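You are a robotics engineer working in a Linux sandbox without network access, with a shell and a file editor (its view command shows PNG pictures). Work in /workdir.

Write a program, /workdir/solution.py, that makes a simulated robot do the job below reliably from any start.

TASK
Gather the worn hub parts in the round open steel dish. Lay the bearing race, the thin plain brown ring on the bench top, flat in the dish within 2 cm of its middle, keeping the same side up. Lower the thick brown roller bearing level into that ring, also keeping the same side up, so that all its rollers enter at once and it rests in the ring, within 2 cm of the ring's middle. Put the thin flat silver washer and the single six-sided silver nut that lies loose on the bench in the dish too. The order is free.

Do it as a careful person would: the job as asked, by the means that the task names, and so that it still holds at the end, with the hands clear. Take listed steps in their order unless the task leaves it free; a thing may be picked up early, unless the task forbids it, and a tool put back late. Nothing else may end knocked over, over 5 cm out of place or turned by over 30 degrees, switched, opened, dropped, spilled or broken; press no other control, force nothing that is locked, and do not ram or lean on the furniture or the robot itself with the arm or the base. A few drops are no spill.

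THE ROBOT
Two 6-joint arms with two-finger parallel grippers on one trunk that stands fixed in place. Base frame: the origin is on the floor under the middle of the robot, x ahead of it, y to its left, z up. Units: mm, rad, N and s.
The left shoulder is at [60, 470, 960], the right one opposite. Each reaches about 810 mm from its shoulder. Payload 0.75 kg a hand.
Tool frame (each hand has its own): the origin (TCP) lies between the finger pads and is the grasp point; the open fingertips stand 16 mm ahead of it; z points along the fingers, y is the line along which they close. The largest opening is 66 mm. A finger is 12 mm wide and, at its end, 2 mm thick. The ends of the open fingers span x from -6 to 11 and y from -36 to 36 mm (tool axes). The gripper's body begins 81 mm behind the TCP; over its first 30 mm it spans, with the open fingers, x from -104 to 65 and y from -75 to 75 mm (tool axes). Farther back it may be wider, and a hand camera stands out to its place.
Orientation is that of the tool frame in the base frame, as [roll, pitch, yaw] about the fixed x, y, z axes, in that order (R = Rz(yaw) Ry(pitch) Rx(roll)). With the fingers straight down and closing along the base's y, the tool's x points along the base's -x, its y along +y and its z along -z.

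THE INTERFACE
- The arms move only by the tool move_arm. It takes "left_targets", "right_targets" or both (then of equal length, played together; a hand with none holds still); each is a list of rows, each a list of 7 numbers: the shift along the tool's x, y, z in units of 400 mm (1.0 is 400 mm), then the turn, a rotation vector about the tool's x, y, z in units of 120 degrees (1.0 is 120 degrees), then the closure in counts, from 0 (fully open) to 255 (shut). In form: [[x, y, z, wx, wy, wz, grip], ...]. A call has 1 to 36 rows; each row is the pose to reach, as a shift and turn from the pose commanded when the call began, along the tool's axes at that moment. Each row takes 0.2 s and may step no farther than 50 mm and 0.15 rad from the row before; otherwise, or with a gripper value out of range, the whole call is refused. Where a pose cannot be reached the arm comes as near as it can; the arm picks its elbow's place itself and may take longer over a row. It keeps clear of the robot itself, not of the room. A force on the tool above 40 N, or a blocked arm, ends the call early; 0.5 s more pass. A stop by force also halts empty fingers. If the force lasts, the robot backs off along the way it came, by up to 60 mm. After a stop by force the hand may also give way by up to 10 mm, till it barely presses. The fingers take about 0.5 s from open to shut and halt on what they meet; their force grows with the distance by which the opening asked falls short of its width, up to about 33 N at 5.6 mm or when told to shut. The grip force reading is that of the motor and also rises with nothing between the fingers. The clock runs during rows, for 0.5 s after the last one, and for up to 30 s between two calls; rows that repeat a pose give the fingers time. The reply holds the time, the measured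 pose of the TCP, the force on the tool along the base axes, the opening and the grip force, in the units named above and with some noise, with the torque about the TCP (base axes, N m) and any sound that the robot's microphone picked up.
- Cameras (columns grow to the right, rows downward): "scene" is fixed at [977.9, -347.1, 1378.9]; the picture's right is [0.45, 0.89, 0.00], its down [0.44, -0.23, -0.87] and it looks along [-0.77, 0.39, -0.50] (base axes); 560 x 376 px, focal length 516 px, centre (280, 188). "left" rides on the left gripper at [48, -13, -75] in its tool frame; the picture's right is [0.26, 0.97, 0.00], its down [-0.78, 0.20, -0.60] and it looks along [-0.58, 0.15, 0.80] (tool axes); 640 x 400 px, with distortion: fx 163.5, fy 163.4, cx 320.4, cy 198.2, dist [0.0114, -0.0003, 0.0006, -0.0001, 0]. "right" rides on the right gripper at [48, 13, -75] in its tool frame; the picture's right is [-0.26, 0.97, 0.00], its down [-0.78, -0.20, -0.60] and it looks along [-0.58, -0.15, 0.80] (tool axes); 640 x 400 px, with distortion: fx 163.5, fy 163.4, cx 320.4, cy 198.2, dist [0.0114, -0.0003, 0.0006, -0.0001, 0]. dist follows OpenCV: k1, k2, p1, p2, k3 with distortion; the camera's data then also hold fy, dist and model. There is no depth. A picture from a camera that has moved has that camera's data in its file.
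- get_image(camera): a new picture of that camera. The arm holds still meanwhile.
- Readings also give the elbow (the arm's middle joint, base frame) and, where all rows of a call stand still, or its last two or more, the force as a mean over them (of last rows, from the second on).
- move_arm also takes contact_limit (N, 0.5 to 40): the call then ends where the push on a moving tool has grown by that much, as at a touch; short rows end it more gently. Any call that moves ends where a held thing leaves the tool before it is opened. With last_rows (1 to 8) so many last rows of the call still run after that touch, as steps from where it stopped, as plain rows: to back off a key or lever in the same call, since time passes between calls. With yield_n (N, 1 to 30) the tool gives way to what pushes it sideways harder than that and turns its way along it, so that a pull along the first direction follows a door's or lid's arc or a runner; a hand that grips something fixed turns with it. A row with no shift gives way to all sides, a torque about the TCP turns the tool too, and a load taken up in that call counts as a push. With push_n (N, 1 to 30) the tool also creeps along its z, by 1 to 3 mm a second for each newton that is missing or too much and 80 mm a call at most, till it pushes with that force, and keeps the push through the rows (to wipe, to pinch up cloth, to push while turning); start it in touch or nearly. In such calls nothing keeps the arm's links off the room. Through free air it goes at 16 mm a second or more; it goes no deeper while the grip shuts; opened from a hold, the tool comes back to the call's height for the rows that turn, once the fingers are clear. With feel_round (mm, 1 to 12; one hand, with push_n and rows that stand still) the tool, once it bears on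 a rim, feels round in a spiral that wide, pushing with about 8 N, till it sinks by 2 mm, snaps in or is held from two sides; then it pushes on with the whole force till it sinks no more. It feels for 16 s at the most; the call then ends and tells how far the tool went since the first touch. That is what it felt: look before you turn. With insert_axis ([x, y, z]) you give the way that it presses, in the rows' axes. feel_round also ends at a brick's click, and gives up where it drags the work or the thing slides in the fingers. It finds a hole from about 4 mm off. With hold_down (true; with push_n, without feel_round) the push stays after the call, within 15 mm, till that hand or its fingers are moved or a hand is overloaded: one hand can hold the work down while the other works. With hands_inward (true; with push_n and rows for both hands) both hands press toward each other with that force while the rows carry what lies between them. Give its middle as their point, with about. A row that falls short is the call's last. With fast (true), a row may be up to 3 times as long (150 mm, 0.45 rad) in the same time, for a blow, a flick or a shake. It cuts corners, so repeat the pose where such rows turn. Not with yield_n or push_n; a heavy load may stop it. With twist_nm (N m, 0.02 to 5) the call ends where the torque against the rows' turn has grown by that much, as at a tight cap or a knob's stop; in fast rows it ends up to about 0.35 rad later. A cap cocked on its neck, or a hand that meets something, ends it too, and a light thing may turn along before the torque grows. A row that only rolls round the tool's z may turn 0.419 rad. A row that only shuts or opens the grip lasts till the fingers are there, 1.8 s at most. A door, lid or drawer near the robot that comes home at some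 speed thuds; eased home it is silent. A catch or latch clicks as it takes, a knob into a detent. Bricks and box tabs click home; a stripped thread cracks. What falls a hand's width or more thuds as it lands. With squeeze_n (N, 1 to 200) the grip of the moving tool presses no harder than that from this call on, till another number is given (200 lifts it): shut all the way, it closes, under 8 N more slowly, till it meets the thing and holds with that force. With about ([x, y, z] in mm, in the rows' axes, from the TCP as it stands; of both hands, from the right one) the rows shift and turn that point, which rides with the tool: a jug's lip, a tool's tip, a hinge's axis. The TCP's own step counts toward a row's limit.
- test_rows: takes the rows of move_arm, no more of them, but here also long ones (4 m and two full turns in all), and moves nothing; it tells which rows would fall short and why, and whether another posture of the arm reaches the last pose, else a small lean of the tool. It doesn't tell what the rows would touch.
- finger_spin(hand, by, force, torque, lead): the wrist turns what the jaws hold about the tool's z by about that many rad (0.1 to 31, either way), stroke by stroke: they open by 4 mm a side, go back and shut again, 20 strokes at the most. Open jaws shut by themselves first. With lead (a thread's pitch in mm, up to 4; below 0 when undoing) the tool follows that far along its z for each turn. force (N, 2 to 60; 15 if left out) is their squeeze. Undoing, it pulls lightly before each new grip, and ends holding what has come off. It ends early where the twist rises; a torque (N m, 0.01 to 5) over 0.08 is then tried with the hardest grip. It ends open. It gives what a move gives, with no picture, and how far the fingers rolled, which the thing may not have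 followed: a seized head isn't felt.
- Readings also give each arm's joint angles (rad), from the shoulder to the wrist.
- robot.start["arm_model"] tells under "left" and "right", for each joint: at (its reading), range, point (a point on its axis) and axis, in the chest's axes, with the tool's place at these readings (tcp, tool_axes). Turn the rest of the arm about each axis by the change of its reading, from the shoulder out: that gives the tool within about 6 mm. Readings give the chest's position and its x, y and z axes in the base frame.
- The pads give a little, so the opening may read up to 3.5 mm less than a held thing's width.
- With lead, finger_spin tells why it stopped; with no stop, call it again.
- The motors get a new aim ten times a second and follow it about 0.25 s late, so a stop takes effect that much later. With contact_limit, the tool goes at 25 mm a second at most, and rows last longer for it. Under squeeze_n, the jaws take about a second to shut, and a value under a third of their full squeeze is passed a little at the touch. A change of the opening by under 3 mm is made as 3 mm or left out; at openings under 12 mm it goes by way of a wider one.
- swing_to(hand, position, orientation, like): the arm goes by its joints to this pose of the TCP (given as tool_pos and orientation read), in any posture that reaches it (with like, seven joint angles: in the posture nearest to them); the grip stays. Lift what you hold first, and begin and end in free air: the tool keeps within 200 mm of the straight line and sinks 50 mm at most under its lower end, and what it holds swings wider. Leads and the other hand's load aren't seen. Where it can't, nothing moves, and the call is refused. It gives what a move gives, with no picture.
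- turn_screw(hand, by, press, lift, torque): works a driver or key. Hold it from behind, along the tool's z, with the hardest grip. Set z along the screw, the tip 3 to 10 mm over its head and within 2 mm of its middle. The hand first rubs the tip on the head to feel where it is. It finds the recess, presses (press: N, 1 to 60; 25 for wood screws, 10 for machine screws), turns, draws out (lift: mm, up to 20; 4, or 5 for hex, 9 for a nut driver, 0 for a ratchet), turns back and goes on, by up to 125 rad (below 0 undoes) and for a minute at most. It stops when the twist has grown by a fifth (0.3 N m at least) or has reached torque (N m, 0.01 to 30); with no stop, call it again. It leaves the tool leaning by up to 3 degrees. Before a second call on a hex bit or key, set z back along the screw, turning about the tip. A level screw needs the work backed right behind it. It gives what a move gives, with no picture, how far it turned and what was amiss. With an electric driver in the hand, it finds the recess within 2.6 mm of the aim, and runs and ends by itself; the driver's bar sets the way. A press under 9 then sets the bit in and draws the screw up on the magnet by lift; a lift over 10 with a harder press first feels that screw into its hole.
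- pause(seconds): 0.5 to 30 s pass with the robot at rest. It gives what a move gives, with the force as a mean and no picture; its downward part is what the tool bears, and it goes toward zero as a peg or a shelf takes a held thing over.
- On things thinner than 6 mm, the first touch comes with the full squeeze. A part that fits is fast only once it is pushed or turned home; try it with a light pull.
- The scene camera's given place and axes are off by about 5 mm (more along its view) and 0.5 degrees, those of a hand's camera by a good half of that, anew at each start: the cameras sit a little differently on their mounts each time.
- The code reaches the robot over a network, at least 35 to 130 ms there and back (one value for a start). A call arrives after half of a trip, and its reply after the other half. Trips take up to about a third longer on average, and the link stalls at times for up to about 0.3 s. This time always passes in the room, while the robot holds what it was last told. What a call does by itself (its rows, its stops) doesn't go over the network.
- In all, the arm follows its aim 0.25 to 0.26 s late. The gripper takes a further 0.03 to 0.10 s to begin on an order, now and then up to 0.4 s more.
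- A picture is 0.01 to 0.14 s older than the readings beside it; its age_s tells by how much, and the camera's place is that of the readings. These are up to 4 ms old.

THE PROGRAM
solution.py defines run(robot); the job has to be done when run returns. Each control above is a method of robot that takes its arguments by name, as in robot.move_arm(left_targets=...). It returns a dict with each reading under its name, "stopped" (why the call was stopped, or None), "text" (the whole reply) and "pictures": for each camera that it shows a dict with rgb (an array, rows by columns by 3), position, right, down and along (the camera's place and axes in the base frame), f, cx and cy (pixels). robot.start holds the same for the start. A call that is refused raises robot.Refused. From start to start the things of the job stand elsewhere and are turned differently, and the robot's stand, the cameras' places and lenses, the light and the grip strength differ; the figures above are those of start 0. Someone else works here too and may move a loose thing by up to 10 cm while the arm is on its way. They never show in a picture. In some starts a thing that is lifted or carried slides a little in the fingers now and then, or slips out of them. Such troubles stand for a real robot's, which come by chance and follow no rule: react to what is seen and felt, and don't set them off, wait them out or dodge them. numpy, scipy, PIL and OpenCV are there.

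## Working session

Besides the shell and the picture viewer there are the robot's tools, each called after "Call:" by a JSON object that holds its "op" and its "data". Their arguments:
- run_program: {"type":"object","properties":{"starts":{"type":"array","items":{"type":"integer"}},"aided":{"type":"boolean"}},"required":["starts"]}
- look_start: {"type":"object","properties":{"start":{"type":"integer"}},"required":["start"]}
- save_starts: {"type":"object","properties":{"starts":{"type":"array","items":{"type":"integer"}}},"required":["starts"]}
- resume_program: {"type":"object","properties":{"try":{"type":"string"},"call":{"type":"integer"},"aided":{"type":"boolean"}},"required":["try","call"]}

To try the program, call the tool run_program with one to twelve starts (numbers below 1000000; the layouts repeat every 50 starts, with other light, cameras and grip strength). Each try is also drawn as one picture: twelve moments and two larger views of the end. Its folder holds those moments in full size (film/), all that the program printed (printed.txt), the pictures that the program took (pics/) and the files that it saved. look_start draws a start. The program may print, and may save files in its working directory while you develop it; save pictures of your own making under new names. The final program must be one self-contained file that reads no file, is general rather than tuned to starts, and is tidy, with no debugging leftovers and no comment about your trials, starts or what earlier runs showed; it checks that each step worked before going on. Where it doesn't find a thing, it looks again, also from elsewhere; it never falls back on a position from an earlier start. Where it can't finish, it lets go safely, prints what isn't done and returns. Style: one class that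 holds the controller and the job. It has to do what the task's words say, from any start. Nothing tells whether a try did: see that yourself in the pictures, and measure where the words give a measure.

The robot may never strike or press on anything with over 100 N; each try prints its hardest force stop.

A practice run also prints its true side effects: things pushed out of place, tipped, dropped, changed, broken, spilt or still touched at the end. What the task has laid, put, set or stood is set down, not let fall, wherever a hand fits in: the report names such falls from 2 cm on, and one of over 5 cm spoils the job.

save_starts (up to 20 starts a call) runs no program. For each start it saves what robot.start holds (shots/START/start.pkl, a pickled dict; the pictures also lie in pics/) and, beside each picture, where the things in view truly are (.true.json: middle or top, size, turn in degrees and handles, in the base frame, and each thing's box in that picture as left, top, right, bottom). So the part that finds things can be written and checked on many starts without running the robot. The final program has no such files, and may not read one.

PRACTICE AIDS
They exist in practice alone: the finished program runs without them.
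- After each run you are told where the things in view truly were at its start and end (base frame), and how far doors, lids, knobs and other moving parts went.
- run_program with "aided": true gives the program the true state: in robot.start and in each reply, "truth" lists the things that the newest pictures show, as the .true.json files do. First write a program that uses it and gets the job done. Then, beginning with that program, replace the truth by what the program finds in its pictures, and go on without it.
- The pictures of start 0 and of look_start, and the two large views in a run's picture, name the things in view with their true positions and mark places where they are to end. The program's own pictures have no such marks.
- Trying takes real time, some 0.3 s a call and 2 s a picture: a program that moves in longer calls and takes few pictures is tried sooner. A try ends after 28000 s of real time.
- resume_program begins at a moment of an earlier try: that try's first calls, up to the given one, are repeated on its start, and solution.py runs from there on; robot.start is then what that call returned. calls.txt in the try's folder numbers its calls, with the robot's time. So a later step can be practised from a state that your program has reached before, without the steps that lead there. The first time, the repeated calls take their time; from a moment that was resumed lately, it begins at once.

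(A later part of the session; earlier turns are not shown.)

```bash
cd /workdir && ls tools && cat tools/build.sh && for s in 355 358 361; do echo "#### $s"; grep -E '=====|HUNT|RIM|plan|turn |STOP|closed' runs/056_start$s/out.txt | cut -c1-220 | head -70; done
```

```text
base.py
build.sh
c1.py
core_v1.py
core_v10.py
core_v2.py
core_v3.py
core_v4.py
core_v5.py
core_v6.py
core_v7.py
core_v8.py
core_v9.py
d1.py
d10.py
d2.py
d3.py
d4.py
d5.py
d6.py
d7.py
d8.py
d9.py
dishmoves.py
ds.py
ev.py
feas.py
final_v10.py
final_v9.py
fingerfit.pkl
fl1.py
fl2.py
fl3.py
g1.py
inj_flip0.py
inj_flip1.py
inj_reseat.py
inj_rim.py
jo.py
kin.py
lagfit.py
lagopt.py
lagopt2.py
lg.sh
mont.py
o1.py
p1.py
pl.py
pv.py
rp.py
seq.py
sim.py
sm.sh
t1.py
t2.py
t3.py
t4.py
tab.py
tab2.py
tf.py
tlinks.py
tr.py
tseat.py
tsurvey.py
v.py
vis.py
#!/bin/bash
# build.sh dev|final
cd /workdir
if [ "$1" = dev ]; then cat core.py devlog.py > solution.py
else grep -vE '^\s*log\(' core.py > solution.py; printf '\n\ndef run(robot):\n    Gatherer(robot).run()\n' >> solution.py; fi
python3 -c "import ast;ast.parse(open('solution.py').read())"; wc -l solution.py
#### 355
       ===== washer 1 False
       plan washer 7.88 ('right', array([20., 33.]), '0.9 5.1')
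   HUNT washer [278.    7.5 900. ] 0 TRUE [278.0, 2.0, 901.0] 0 [900.0, 902.0]
       ===== washer 2 False
       plan washer 5.52 ('right', array([6., 6.]), '0.2 5.3')
       closed 24.40 9.90 [1.9 0.  0.6]
       ===== nut 1 False
       plan nut 10.61 ('left', array([45., 45.]), '2.4 8.2')
       closed 17.90 27.80 [-0.4 -0.2  1.1]
       ===== race 1 False
       plan race 4.33 ('left', array([33., 33.]), '1.2 3.2')
       closed 5.70 28.00 [2.  0.8 1. ]
       RIM DROP race 61.87
   HUNT race [472.   38.4 926.3] 55 TRUE [472.0, 39.0, 931.0] 55 [891.0, 971.0]
       ===== race 2 False
       plan race 11.49 ('left', array([33., 33.]), '7.0 4.5')
       closed 5.50 27.50 [ 1.  -1.2  2.1]
       ===== bearing 1 False
       plan bearing 1.36 ('right', array([20., 20.]), '0.5 0.8')
       closed 55.20 28.00 [ 0.9  0.7 -0.2]
       RIM DROP bearing 73.17
   HUNT bearing [ 416.3 -122.   923.4] 73 TRUE [414.0, -134.0, 926.0] 74 [888.0, 963.0]
       ===== bearing 2 False
       plan bearing 18.54 ('right', array([20., 20.]), '17.7 0.9')
       closed 15.70 28.00 [1.9 1.  2. ]
   HUNT bearing [ 399.9 -105.8  921.4] 61 TRUE [395.0, -115.0, 925.0] 61 [886.0, 964.0]
       ===== bearing 3 False
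       plan bearing 10.31 ('left', array([55., 55.]), '6.9 3.4')
   STOP 221 move_arm stopped in row 3 (left hand): the force on the tool passed its limit at 40 N (the readings are from after the stop); the commanded pose is now the measured one
   STOP 222 move_arm stopped in row 7 (left hand): the force on the tool passed its limit at 40 N (the readings are from after the stop); the commanded pose is now the measured one
   STOP 223 move_arm stopped in row 3 (left hand): the force on the tool passed its limit at 40 N (the readings are from after the stop); the commanded pose is now the measured one
   HUNT bearing [ 399.9 -105.4  920.8] 60 TRUE [395.0, -115.0, 925.0] 61 [886.0, 964.0]
       ===== bearing 4 False
       plan bearing inf None
       plan bearing inf None
       ===== bearing 5 False
       plan bearing inf None
       plan bearing inf None
       ===== bearing 6 False
       plan bearing inf None
       plan bearing inf None
       ===== bearing 7 False
       plan bearing inf None
       plan bearing inf None
       ===== bearing 8 False
       plan bearing inf None
       plan bearing inf None
       ===== bearing 9 False
       plan bearing inf None
       plan bearing inf None
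       ===== bearing 10 False
       plan bearing inf None
       plan bearing inf None
       ===== bearing 11 False
       plan bearing inf None
       plan bearing inf None
       ===== bearing 12 False
       plan bearing inf None
       plan bearing inf None
#### 358
       ===== washer 1 False
       plan washer 5.13 ('left', array([6., 6.]), '0.2 4.9')
       closed 24.50 10.50 [ 2.2 -0.3  1.8]
       ===== nut 1 False
       plan nut 10.06 ('left', array([13., 13.]), '0.3 9.7')
       closed 20.50 32.20 [-0.4 -0.2 -0.1]
       ===== race 1 False
       plan race 4.53 ('left', array([6., 6.]), '0.2 4.4')
       closed 6.50 33.00 [-0.  -0.1  0.8]
       RIM DROP race 64.90
   HUNT race [402.7 185.1 927.7] 54 TRUE [402.0, 189.0, 931.0] 53 [890.0, 971.0]
       ===== race 2 False
       plan race 26.04 ('left', array([20., 20.]), '20.9 5.1')
       closed 5.50 32.90 [ 1.  -1.8  1.9]
       ===== bearing 1 False
       plan bearing 1.41 ('left', array([27., 27.]), '0.7 0.7')
       closed 55.00 33.20 [-0.3 -0.3  0.8]
       RIM DROP bearing 60.60
   HUNT flipped bearing [430.6 -19.3 900. ] 0 TRUE [433.0, -18.0, 908.0] 180 [900.0, 917.0]
       ===== bearing 2 False
       turn flipped bearing ['2.7 11.7', '2.7 12.6']
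       closed 55.20 32.80 [0.6 1.4 1. ]
   HUNT bearing [447.  117.6 914. ] 0 TRUE [447.0, -39.0, 925.0] 74 [891.0, 959.0]
       ===== bearing 3 False
       plan bearing 3.75 ('left', array([6., 6.]), '3.6 0.2')
       ===== bearing 4 False
       plan bearing 2.68 ('left', array([20., 20.]), '2.2 0.5')
       ===== bearing 5 False
       plan bearing 4.42 ('left', array([6., 6.]), '4.3 0.2')
   HUNT bearing [447.1 117.8 914. ] 0 TRUE [447.0, -39.0, 925.0] 74 [891.0, 959.0]
       ===== bearing 6 False
       plan bearing 3.70 ('left', array([6., 6.]), '3.5 0.2')
       ===== bearing 7 False
       plan bearing 10.61 ('left', array([13., 13.]), '10.3 0.3')
       ===== bearing 8 False
       plan bearing 1.66 ('left', array([6., 6.]), '1.5 0.2')
       ===== bearing 9 False
       plan bearing 13.72 ('left', array([20., 20.]), '13.2 0.5')
       ===== bearing 10 False
       plan bearing 1.53 ('left', array([6., 6.]), '1.4 0.2')
       ===== bearing 11 False
       plan bearing 5.13 ('left', array([6., 6.]), '5.0 0.2')
   HUNT bearing [446.9 117.7 914. ] 0 TRUE [447.0, -39.0, 925.0] 74 [891.0, 959.0]
       ===== bearing 12 False
       plan bearing 3.74 ('left', array([6., 6.]), '3.6 0.2')
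#### 361
       ===== washer 1 False
       plan washer 6.00 ('left', array([6., 6.]), '1.1 4.8')
       closed 24.70 9.20 [1.3 0.1 1. ]
       ===== nut 1 False
       plan nut 10.54 ('left', array([33., 33.]), '0.9 9.7')
       closed 20.40 32.60 [ 0.8 -0.1 -1. ]
       ===== race 1 False
       plan race 4.76 ('left', array([20., 20.]), '0.5 4.2')
       closed 6.40 32.70 [-0.3 -0.6 -0. ]
       RIM DROP race 59.53
   HUNT flipped race [332.5  73.8 900. ] 0 TRUE [333.0, 74.0, 907.0] 180 [900.0, 914.0]
       ===== race 2 False
       turn flipped race ['2.7 7.0', '2.7 7.3', '2.7 7.3', '2.7 7.0']
       closed 8.50 33.10 [0.5 1.5 0.8]
   HUNT flipped race [465.   32.2 914. ] 0 TRUE [377.0, -21.0, 933.0] 90 [887.0, 979.0]
       ===== race 3 False
       turn flipped race ['82.9 7.0', '82.9 7.3', '14.2 7.3', '82.9 7.0']
   HUNT flipped race None  TRUE [377.0, -21.0, 933.0] 90 [887.0, 979.0]
       ===== race 4 False
   HUNT race None  TRUE [377.0, -21.0, 933.0] 90 [887.0, 979.0]
       ===== race 10 False
   HUNT race None  TRUE [377.0, -21.0, 933.0] 90 [887.0, 979.0]
```

```bash
cd /workdir && cp core.py tools/core_v11.py && sed -n 1,480p core.py
```

```text
"""Gather the bearing race, the roller bearing, the washer and the nut in the steel dish."""
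from collections import Counter, namedtuple
from itertools import combinations
from types import SimpleNamespace

import cv2
import numpy as np
from scipy.ndimage import map_coordinates
from scipy.optimize import minimize
from scipy.spatial.transform import Rotation

HANDS = ("right", "left")
SIDE = {"right": -1, "left": 1}
UP = np.array([0.0, 0.0, 1.0])
BENCH = 900.0
MAP_CORNER, MAP_SHAPE = np.array([200.0, -600.0]), (520, 1200)

# Arm: the joints that move, and by how much each trails its aim (rad) when it turns up or down.
JOINTS = [0, 1, 3, 4, 5, 6]
LAGS = 1e-3 * np.array([[-2.5, -1.0, -8.5, -2.0, -2.5, -3.0], [2.5, 10.0, 9.5, 3.0, 4.5, 2.0]])
LAGS_PER_MM_OF_REACH = 1e-5 * np.array([[0, 2.1, 1.5, 0, 0, 0], [0, 7.1, 1.1, 0, 0, 0]])
MOST_ROLLS = np.array([1.75, 2.8])
OPEN, FULL_SQUEEZE = 66.0, 200.0

# Outline of a finger as (x, distance out from its pad, z) in the tool frame.
TIP_HEEL, TIP_LENGTH = np.array([8.0, 0.0, 15.5]), 9.5
FINGER_EDGES = (((15.5, 17.4, -20.0), (8.7, 4.4, 12.0), 14),
                ((5.6, 0.0, 15.5), (0.4, 0.0, 15.5), 8),
                ((-3.1, 0.4, 11.0), (-17.6, 4.4, -30.0), 14))
FINGER_HULL = np.array([[8, 0, 15.5], [-1.5, 0, 15.5], [8, 3, 15.5], [-1.5, 3, 15.5],
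                        [20, 25, -41], [25, 26, -58], [25, 26, -66], [24, 5, -60],
                        [-22, 7, -63], [-22, 25, -63]], float)

# Each thing's size and its round edges as (radius, height, +1 if more silvery outside, slant of
# the face beside it). For the parts also the grip: the openings before and after it, the widths
# that show a hold, the heights of fingertips and contact, and where the middle lies sideways.
THINGS = {
    "dish": SimpleNamespace(
        radius=75.5, height=42.0, hollow=(58.5, 72.0),
        edges=((63.2, 13.5, -1, -1.2), (74.8, 41.8, -1, 0))),
    "race": SimpleNamespace(
        radius=32.7, foot=32.7, height=14.0, hollow=(26.9, 31.0),
        edges=((32.0, 13.6, 0.5, 0), (26.9, 0.3, -1, -1.2), (32.6, 0.0, 1, 1.57)),
        opening=24.0, release=13.0, held=(1.0, 13.0), squeeze=FULL_SQUEEZE,
        tips=4.0, contact=10.0, sides=(-30.0, 30.0)),
    "bearing": SimpleNamespace(
        radius=28.5, foot=24.0, height=17.0, hollow=(0, 0),
        edges=((15.4, 16.4, 1, 0), (22.6, 16.9, -1, 0), (28.4, 14.9, 0, 0)),
        opening=OPEN, release=OPEN, held=(48.0, 60.0), squeeze=FULL_SQUEEZE,
        tips=11.5, contact=14.5, sides=(0.0,)),
    "washer": SimpleNamespace(
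        radius=13.1, foot=13.1, height=2.0, hollow=(0, 0),
        edges=((13.1, 2.0, -1, 0), (8.6, 2.0, 1, 0)),
        opening=40.0, release=31.0, held=(19.0, 29.0), squeeze=11.0,
        tips=0.0, contact=1.3, sides=(0.0,)),
    "nut": SimpleNamespace(
        radius=11.0, foot=10.0, height=11.0, hollow=(0, 0),
        edges=((5.5, 11.0, 1, 0), (9.7, 10.7, -1, 0)),
        opening=38.0, release=27.0, held=(7.0, 24.0), squeeze=FULL_SQUEEZE,
        tips=2.5, contact=7.0, sides=(0.0,)),
    "flipped race": SimpleNamespace(
        radius=32.7, foot=32.7, height=14.0, hollow=(26.9, 26.9),
        edges=((32.8, 14.0, -0.5, 0), (26.8, 14.0, 1, 0), (32.6, 0.0, 1, 1.57)),
        opening=24.0, release=15.0, held=(1.0, 13.0), squeeze=FULL_SQUEEZE,
        tips=4.0, contact=11.0, sides=(-30.0, 30.0)),
    "flipped bearing": SimpleNamespace(
        radius=28.5, foot=24.0, height=17.0, hollow=(0, 0),
        edges=((15.3, 16.6, 1, 0), (19.6, 17.0, -1, 0), (28.5, 2.0, 1, 1.3)),
        opening=OPEN, release=OPEN, held=(48.0, 60.0), squeeze=FULL_SQUEEZE,
        tips=0.0, contact=2.1, sides=(0.0,)),
}
ORDER, SMALL = ("washer", "nut", "race", "bearing"), ("washer", "nut")
FLOOR, FLOOR_RADIUS, SEAT, CARRY = BENCH + 14, 63.0, 3.5, BENCH + 61
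WORK_MIDDLE, WORK_REACH = np.array([450.0, -70.0]), np.array([225.0, 450.0])
LEANS = np.radians([6, 13, 20, 27, 33, 39, 45, 50, 55])
SKEWS = np.radians([0, -20, 20, -40, 40, -65, 65, -90, 90, -115, 115, -140, 140, -160, 160])
LEVEL = np.eye(3)
FAINT, CLEAR, SURE = 0.33, 0.52, 0.66
FIRM, TOO_TIGHT = 300, 60.0

Pose = namedtuple("Pose", "p R")


def turn(vector):
    return Rotation.from_rotvec(vector).as_matrix()


def turn_of(matrix):
    return Rotation.from_matrix(matrix).as_rotvec()


def cross_matrices(vectors):
    return np.cross(np.eye(3), vectors[:, None, :])


def leaning(heading, lean):
    """Tool axes with the fingers leaning from straight down toward a heading, closing level."""
    ahead = np.array([np.cos(heading), np.sin(heading), 0.0])
    z = ahead * np.sin(lean) - UP * np.cos(lean)
    y = np.cross(UP, ahead)
    return np.column_stack([np.cross(y, z), y, z])


def on_finger(points, side, width):
    return (np.asarray(points, float) + [0, width / 2, 0]) * [1, side, 1]


def plane_grid(corner, shape, step, z):
    x, y = np.meshgrid(*(c + step * np.arange(n) for c, n in zip(corner, shape)), indexing="ij")
    return np.dstack([x, y, np.full_like(x, z)]).astype(np.float32)


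def pixels(view, local):
    """Pixel of each point given in the camera's own axes."""
    depth = np.maximum(local[..., 2], 1e-3)
    x, y = np.clip(local[..., 0] / depth, -9, 9), np.clip(local[..., 1] / depth, -9, 9)
    k1, k2, p1, p2, k3 = view.dist
    r2 = np.minimum(x * x + y * y, 8)
    gain = 1 + r2 * (k1 + r2 * (k2 + r2 * k3))
    u = x * gain + 2 * p1 * x * y + p2 * (r2 + 2 * x * x)
    v = y * gain + p1 * (r2 + 2 * y * y) + 2 * p2 * x * y
    return np.stack([u * view.fx + view.cx, v * view.fy + view.cy], -1)


def project(view, points):
    return pixels(view, (points - view.p.astype(points.dtype)) @ view.R.astype(points.dtype))


def fineness(uv):
    """Picture pixels per grid step along the coarser direction."""
    a, b = np.gradient(uv, axis=0), np.gradient(uv, axis=1)
    area = np.abs(a[..., 0] * b[..., 1] - a[..., 1] * b[..., 0])
    return area / (np.sqrt((a * a + b * b).sum(2)) + 1e-6)


def masked_blur(image, weight, sigma):
    return (cv2.GaussianBlur(image * weight, (0, 0), sigma)
            / (cv2.GaussianBlur(weight, (0, 0), sigma) + 1e-4))


def flatten(view):
    """Store the view's picture of the bench grain as seen from above, 1 mm a pixel."""
    uv = project(view, plane_grid(MAP_CORNER, MAP_SHAPE, 1.0, BENCH))
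    fine = fineness(uv)
    valid = (cv2.remap(view.mask, uv, None, cv2.INTER_NEAREST) > 0) & (fine > 0.2)
    weight = valid.astype(np.float32)
    grey = np.log(view.rgb.mean(2, dtype=np.float32) + 12)
    if valid.any() and np.median(fine[valid]) > 1:
        grey = cv2.GaussianBlur(grey, (0, 0), 0.8)
    top = cv2.remap(grey, uv, None, cv2.INTER_CUBIC)
    grain = (masked_blur(top, weight, 0.9) - masked_blur(top, weight, 4)) * weight
    view.grain = grain / np.sqrt(cv2.GaussianBlur(grain ** 2, (0, 0), 4) + 0.015 ** 2)
    view.valid = valid.astype(np.uint8)
    view.detail = (np.minimum(fine, 1) * weight)[::8, ::8]
    view.flat_pose = view.p.copy(), view.R.copy()


def clutter_map(views):
    """A map of the bench that marks the red and blue trays, whose sockets pass for small parts."""
    grid, marks = plane_grid(MAP_CORNER, MAP_SHAPE, 1.0, BENCH), np.zeros(MAP_SHAPE, np.uint8)
    for view in views:
        top = cv2.remap(view.rgb, project(view, grid), None, cv2.INTER_LINEAR)
        red, green, blue = cv2.split(top)
        marks |= view.valid & (np.maximum(red, blue) > 2.0 * green + 20)
    marks = cv2.morphologyEx(marks, cv2.MORPH_CLOSE, np.ones((45, 45), np.uint8))
    return cv2.dilate(cv2.erode(marks, np.ones((9, 9), np.uint8)), np.ones((25, 25), np.uint8))


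def peak_offset(around):
    """Sub-pixel offset of the summit in a 3 x 3 block, or None where it is no clear summit."""
    n = around.astype(float)
    mixed = (n[2, 2] + n[0, 0] - n[0, 2] - n[2, 0]) / 4
    bend = -np.array([[n[2, 1] + n[0, 1] - 2 * n[1, 1], mixed],
                      [mixed, n[1, 2] + n[1, 0] - 2 * n[1, 1]]])
    if np.linalg.det(bend) < 1e-7:
        return None
    offset = np.linalg.solve(bend, [(n[2, 1] - n[0, 1]) / 2, (n[1, 2] - n[1, 0]) / 2])
    return offset if np.abs(offset).max() <= 1 else None


def link_views(view, other, coarse):
    """Sight lines of two views that meet at the same spots of the bench, or None."""
    half, reach, step, least, slack = (16, 36, 16, 0.3, 3.0) if coarse else (11, 4, 11, 0.45, 1.2)
    box = np.ones((2 * half + 1, 2 * half + 1), np.uint8)
    usable = cv2.erode(view.valid, box, borderValue=0)
    usable &= other.valid if coarse else cv2.erode(other.valid, box, borderValue=0)
    padded, span, pairs = np.pad(other.grain, reach), half + 2 * reach + 1, []
    for i, j in np.argwhere(usable[::step, ::step]) * step:
        patch = view.grain[i - half:i + half + 1, j - half:j + half + 1]
        score = cv2.matchTemplate(padded[i - half:i + span, j - half:j + span], patch,
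                                  cv2.TM_CCOEFF_NORMED)
        _, best, _, (c, r) = cv2.minMaxLoc(score)
        if best > least and 0 < min(r, c) and max(r, c) < 2 * reach:
            offset = peak_offset(score[r - 1:r + 2, c - 1:c + 2])
            if offset is not None:
                pairs.append([i, j, i + r - reach + offset[0], j + c - reach + offset[1]])
    if len(pairs) < 10:
        return None
    pairs = np.array(pairs)
    _, agree = cv2.findHomography(pairs[:, :2], pairs[:, 2:], cv2.RANSAC, slack, maxIters=3000)
    if agree is None or agree.sum() < 10:
        return None
    ends = []
    for v, cells in zip((view, other), np.hsplit(pairs[agree[:, 0] > 0], 2)):
        spots = np.column_stack([MAP_CORNER + cells, np.full(len(cells), BENCH)])
        rays = (spots - v.flat_pose[0]) @ v.flat_pose[1]
        ends.append((v, rays / np.linalg.norm(rays, axis=1, keepdims=True)))
    return sorted(ends, key=lambda end: (end[0].p[2] - BENCH) / end[0].fx)


def link_terms(link):
    """Misses of a link's sight lines, their weights and their slopes by both views' poses."""
    (a, rays_a), (b, rays_b) = link
    down = rays_a @ a.R.T
    length = (BENCH - a.p[2]) / down[:, 2]
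    toward = a.p + down * length[:, None] - b.p
    distance = np.linalg.norm(toward, axis=1)
    toward /= distance[:, None]
    seen = rays_b @ b.R.T
    along_bench = np.eye(3) - down[:, :, None] / down[:, 2, None, None] * UP
    across = (np.eye(3) - toward[:, :, None] * toward[:, None, :]) / distance[:, None, None]
    swing = -length[:, None, None] * along_bench @ cross_matrices(down)
    slopes = ((a, across @ np.concatenate([along_bench, swing], 2)),
              (b, np.concatenate([-across, cross_matrices(seen)], 2)))
    miss = toward - seen
    noise = np.maximum(0.35 / b.fx, 0.25 / distance) ** 2
    excess = (miss ** 2).sum(1) / noise
    return miss, 1 / noise / (1 + excess / max(1.0, 3 * np.median(excess))), slopes


def adjust(views, links, rounds=6):
    """Shift and turn the views so that all links agree, as near to their readings as may be."""
    slot = {id(v): slice(6 * k, 6 * k + 6) for k, v in enumerate(views)}
    same_camera = np.array([[a.camera == b.camera for b in views] for a in views])
    shared = np.concatenate([v.shared_doubt for v in views])
    own = np.concatenate([v.own_doubt for v in views])
    trust = np.linalg.inv(np.kron(same_camera, np.eye(6)) * np.outer(shared, shared)
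                          + np.diag(own ** 2))
    for _ in range(rounds):
        off = np.concatenate([np.r_[v.p - v.guess[0], turn_of(v.R @ v.guess[1].T)] for v in views])
        normal, pull = trust.copy(), trust @ off
        for link in links:
            miss, weight, slopes = link_terms(link)
            slopes = [(slot[id(v)], slope) for v, slope in slopes if id(v) in slot]
            for row, slope in slopes:
                weighted = (slope * weight[:, None, None]).reshape(-1, 6).T
                pull[row] += weighted @ miss.ravel()
                for column, other in slopes:
                    normal[row, column] += weighted @ other.reshape(-1, 6)
        for v, step in zip(views, -np.linalg.solve(normal, pull).reshape(-1, 6)):
            v.p, v.R = v.p + step[:3], turn(step[3:]) @ v.R


def tie(views):
    """Set these views right together by the bench grain, and note each one's number of matches."""
    for coarse in (True, False, False):
        for view in views:
            flatten(view)
        links = [link_views(later, earlier, coarse) for earlier, later in combinations(views, 2)]
        links = [link for link in links if link and len(link[0][1]) >= 25]
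        adjust(views, links)
    for view in views:
        view.support = sum(len(rays) for link in links for end, rays in link if end is view)


def fit_mount(views, place, axes):
    """Where the camera sits in the tool frame, from the open fingers' outline in its pictures."""
    grey = np.mean([np.sqrt(v.rgb.mean(2)) for v in views], 0)
    grey = cv2.GaussianBlur(grey, (0, 0), 0.7)
    points, onward, sides = [], [], []
    for side in (-1, 1):
        for first, last, count in FINGER_EDGES:
            edge = on_finger(np.linspace(first, last, count), side, views[0].width)
            points.append(edge)
            onward.append(edge + 0.01 * (edge[-1] - edge[0]))
            sides += [side] * count
    points, onward = np.vstack(points), np.vstack(onward)

    def contrast(shifts, gap):
        at = place + np.atleast_2d(shifts)[:, None]
        uv = pixels(views[0], (points - at) @ axes)
        along = pixels(views[0], (onward - at) @ axes) - uv
        out = along[..., ::-1] * [-1, 1] * np.array(sides)[:, None]
        out *= gap / np.linalg.norm(out, axis=-1, keepdims=True)
        outside, inside = (map_coordinates(grey, (uv + o).T[::-1], order=1) for o in (out, -out))
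        return np.clip(outside - inside, -1, 4).mean(0)

    steps = np.arange(-10, 10.1, 1.0)
    shifts = np.stack(np.meshgrid(steps, steps, steps), -1).reshape(-1, 3)
    shift = shifts[contrast(shifts, 2.0).argmax()]
    simplex = shift + np.vstack([np.zeros(3), 0.7 * np.eye(3)])
    return place + minimize(lambda s: -contrast(s, 0.8)[0], shift, method="Nelder-Mead",
                            options={"initial_simplex": simplex, "xatol": 0.03}).x


def edge_field(rgb):
    """For each pixel: the direction of its edge (as a doubled angle) and the way to more silver."""
    red, green, blue = cv2.split(np.log(rgb.astype(np.float32) + 12))
    tones = [(red + green + blue) / 3, 1.5 * (blue - red), 0.9 * (red + blue - 2 * green)]
    tones = cv2.GaussianBlur(np.dstack(tones), (0, 0), 0.6)
    slope = (cv2.Sobel(tones, -1, 1, 0) + 1j * cv2.Sobel(tones, -1, 0, 1)) / 8
    energy = (np.abs(slope) ** 2).sum(2)
    scale = (energy + cv2.GaussianBlur(energy, (0, 0), 2)) / 2 + 0.008 ** 2
    fields = (slope ** 2).sum(2) / scale, slope[..., :2].sum(2) / np.sqrt(scale)
    return np.dstack(fields).astype(np.complex64).view(np.float32)


def edge_score(thing, views, feet, tilt, count):
    """How well the thing's round edges fit with its foot at each place, and how much is seen."""
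    radii, heights, signs, slants = np.array(thing.edges, np.float32).T[..., None]
    around = np.linspace(0, 2 * np.pi, count, endpoint=False)
    rims, faces = (np.dstack([r * np.cos(around), r * np.sin(around), z + 0 * around]) @ tilt.T
                   for r, z in ((radii, heights), (np.sin(slants), np.cos(slants))))
    evidence, seen = np.zeros((2, len(feet)))
    on_wood = 0.4 * (feet[:, 2, None, None] < BENCH + 5).astype(np.float32)
    for view in views:
        local = ((feet - view.p) @ view.R).astype(np.float32)
        inside = np.flatnonzero(np.abs(pixels(view, local) / [view.cx, view.cy] - 1).max(1) < 1.3)
        for first in range(0, len(inside), 2000):
            some = inside[first:first + 2000]
            points = local[some, None, None] + (rims @ view.R).astype(np.float32)
            uv = pixels(view, points).reshape(len(some), -1, 2)
            spots = uv.view(np.complex64).reshape(points.shape[:3])
            outward = 1j * (np.roll(spots, -1, 2) - np.roll(spots, 1, 2))
            length = np.abs(outward) + 1e-6
            field = cv2.remap(view.field, uv, None, cv2.INTER_LINEAR).view(np.complex64)
            lines, silver = np.moveaxis(field, 2, 0).reshape(2, *spots.shape)
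            weight = np.minimum(length * count / (4 * np.pi * radii), 1)
            weight *= cv2.remap(view.mask, uv, None, cv2.INTER_NEAREST).reshape(spots.shape) > 0
            weight *= np.einsum("neki,eki->nek", points, (faces @ view.R).astype(np.float32)) < 0
            undo = np.conj(outward) / length
            bent = undo ** 2
            bent -= ((bent * weight).sum((1, 2)) / (weight.sum((1, 2)) + 1e-6))[:, None, None]
            agree = (lines * bent + on_wood[some] * signs * silver * undo).real
            evidence[some] += (agree * weight).mean((1, 2))
            seen[some] += (np.abs(bent) ** 2 * weight).mean((1, 2))
    return evidence / (seen + 0.2) / (1 + 0.7 * on_wood[:, 0, 0]), seen


def ranked_poses(thing, views, options):
    """The best seen pose of each option (a tilt, its feet and their penalties), the best first."""
    finds, count = [], 16 if thing.radius < 20 else 24
    for tilt, feet, penalty in options:
        if len(feet):
            scores = edge_score(thing, views, feet, tilt, count)[0] - penalty
            finds.append((scores.max(), Pose(feet[scores.argmax()], tilt)))
    return [pose for _, pose in sorted(finds, key=lambda found: -found[0])]


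def refine(thing, views, pose, loose):
    """Shift a pose sideways, and where loose also raise and tilt it, to its best score."""
    def varied(step):
        step = np.r_[step, 0, 0, 0][:5]
        R = turn(np.r_[step[3:], 0] / thing.radius) @ pose.R
        return Pose(pose.p + step[:3] + (pose.R - R)[:, 2] * thing.height, R)

    def cost(step):
        p, R = varied(step)
        return 0.001 * step @ step - edge_score(thing, views, p[None], R, 48)[0][0]

    simplex = np.eye(6, 5, -1) if loose else np.eye(3, 2, -1)
    result = minimize(cost, simplex[0], method="Nelder-Mead",
                      options={"initial_simplex": simplex, "xatol": 0.05, "fatol": 1e-3})
    return -result.fun, varied(result.x)


def either_way_up(name):
    """The names under which a thing may be seen."""
    return [other for other in THINGS if other.split()[-1] == name.split()[-1]]


def slope_of(pose):
    return np.degrees(np.arccos(np.clip(pose.R[2, 2], -1, 1)))


def apart(a, b):
    return np.linalg.norm((a - b)[..., :2], axis=-1)


def circle(count):
    angles = np.linspace(0, 2 * np.pi, count, endpoint=False)
    return np.column_stack([np.cos(angles), np.sin(angles), 0 * angles])


def outline(view, thing, pose, heights, margin):
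    """A picture-sized mask of what the thing covers between these heights."""
    rims = np.vstack([circle(24) * (thing.radius + margin) + UP * z for z in heights])
    corners = project(view, pose.p + rims @ pose.R.T).round().astype(np.int32)
    return cv2.fillConvexPoly(np.zeros_like(view.mask), cv2.convexHull(corners), 255)


def hand_points(hand, inner, outer):
    """Points on the fingers, sweeping between two openings, and on the hand's body."""
    back = np.arange(0, 78, 3.0)
    points = [np.column_stack([x, side * y, 15.5 - back])
              for x in (8 + 0.21 * back, np.maximum(-1.5 - 0.35 * back, -23))
              for y in (inner / 2 + 0.1 * back, outer / 2 + np.minimum(3 + 0.4 * back, 26))
              for side in (-1, 1)]
    rail = [(x, y, -81) for x in (24, -24) for y in range(-75, 76, 5)]
    camera = [(x, -SIDE[hand] * y, z) for y in range(1, 27, 5)
              for x, z in ((42, -80), (49, -75), (56, -69), (61, -75), (65, -82))]
    bracket = [(x, y, -100) for x in range(-104, -40, 15) for y in range(-24, 25, 8)]
    return np.vstack(points + [rail, camera, bracket])


def clearance(points, poses):
    """Least distance from a set of points, or from each of many sets, to the things."""
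    least = np.full(points.shape[:-2], 99.0)
    for name, (p, R) in poses.items():
        thing, local = THINGS[name], (points - p) @ R
        r, z = np.hypot(local[..., 0], local[..., 1]), local[..., 2]
        hollow = np.interp(z, (0, thing.height), thing.hollow)
        beside = np.maximum(np.maximum(r - thing.radius, hollow - r), 0)
        least = np.minimum(least, np.hypot(beside, np.maximum(z - thing.height, 0)).min(-1))
    return least


def crowding(points, p, R, poses):
    """The cost of a tool pose: high near things, and near the bench but for the fingertips."""
    placed, near_tips = p + points @ R.T, np.interp(points[:, 2], (-13, 15.5), (0, 10))
    heights = placed[:, 2] - BENCH
    gap = min(clearance(placed, poses), (heights + near_tips).min())
    return (max(0, 9 - gap) / 2) ** 2 + TOO_TIGHT * (gap < 1.5) if heights.min() > -2 else np.inf


def propped(thing, feet, poses):
    """Tilts at which a thing could rest on the others, each with the places where it could."""
    for name in set(poses) - {"dish"}:
        below, off = THINGS[name], apart(feet, poses[name].p)
        on_top = feet[(below.hollow[0] / 2 <= off) & (off < below.radius)]
        yield LEVEL, on_top * [1, 1, 0] + UP * (poses[name].p[2] + below.height)
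    slopes = np.radians((15, 30) if thing.radius < 20 else (7, 14, 21, 29, 38, 49, 61, 75))
    feet = feet[clearance(feet[:, None], poses) < thing.radius + 4]
    for slope in slopes:
        for hinge in circle(int(6 + 18 * slope)):
            tilt, raised = turn(hinge * slope), feet + UP * thing.foot * np.sin(slope)
            rim = circle(16) * thing.radius @ tilt.T
            yield tilt, raised[clearance(raised[:, None] + rim[rim[:, 2] > 0], poses) < 3]


def places_in_dish(name, middle, others):
    """Free places and their costs: the race near the middle, small parts out of its way."""
    size = THINGS[name].radius
    if name == "race":
        rings = [(radius, 0, (radius / 7) ** 2) for radius in (1, 5, 8, 10)]
    else:
        rings = [(FLOOR_RADIUS - 4 - size - inset, lift, 0.3 * inset + 0.8 * lift)
                 for inset in (0, 3, 6) for lift in (0, 6, 12)]
    places = np.vstack([middle + radius * circle(24) + UP * lift for radius, lift, _ in rings])
    gaps = np.full(len(places), 10.0)
    for other, p in others.items():
        gaps = np.minimum(gaps, apart(places, p) - THINGS[other].radius - size)
    costs = np.repeat([cost for _, _, cost in rings], 24) + ((10 - gaps) / 3.5) ** 2
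    if name in SMALL and "race" not in others:
        costs += [2 * places_in_dish("race", middle, {**others, name: p})[1].min(initial=12)
                  for p in places]
    return places[gaps > 0], costs[gaps > 0]


def grip_on(thing, lean, side):
    """The tool's pose in the frame of a rightly gripped part, whose origin is its foot."""
    rise, tip = thing.contact - thing.tips, TIP_LENGTH
    back = -rise * np.tan(lean + 0.21)
    front = min(rise / np.tan(lean),
                tip * np.cos(lean) - (rise - tip * np.sin(lean)) * np.tan(lean - 0.34))
    ahead = (back + front) / 2 if thing.tips else np.interp(lean, (0.1, 0.35), (2.2, -0.3))
    R = leaning(0, lean)
    return Pose(np.array([-ahead, -side, thing.tips]) - R @ TIP_HEEL, R)


def holding(part, heading, grip):
    """The tool's pose that has a part at its pose, seen from a heading."""
    R = part.R @ turn(UP * heading)
    return Pose(part.p + R @ grip.p, R @ grip.R)


def droop(thing, grip, R):
    """How far a gripped part's lowest edge hangs below the TCP at these tool axes."""
    return ((grip.p - circle(16) * thing.radius) @ grip.R @ R[2]).max()
```

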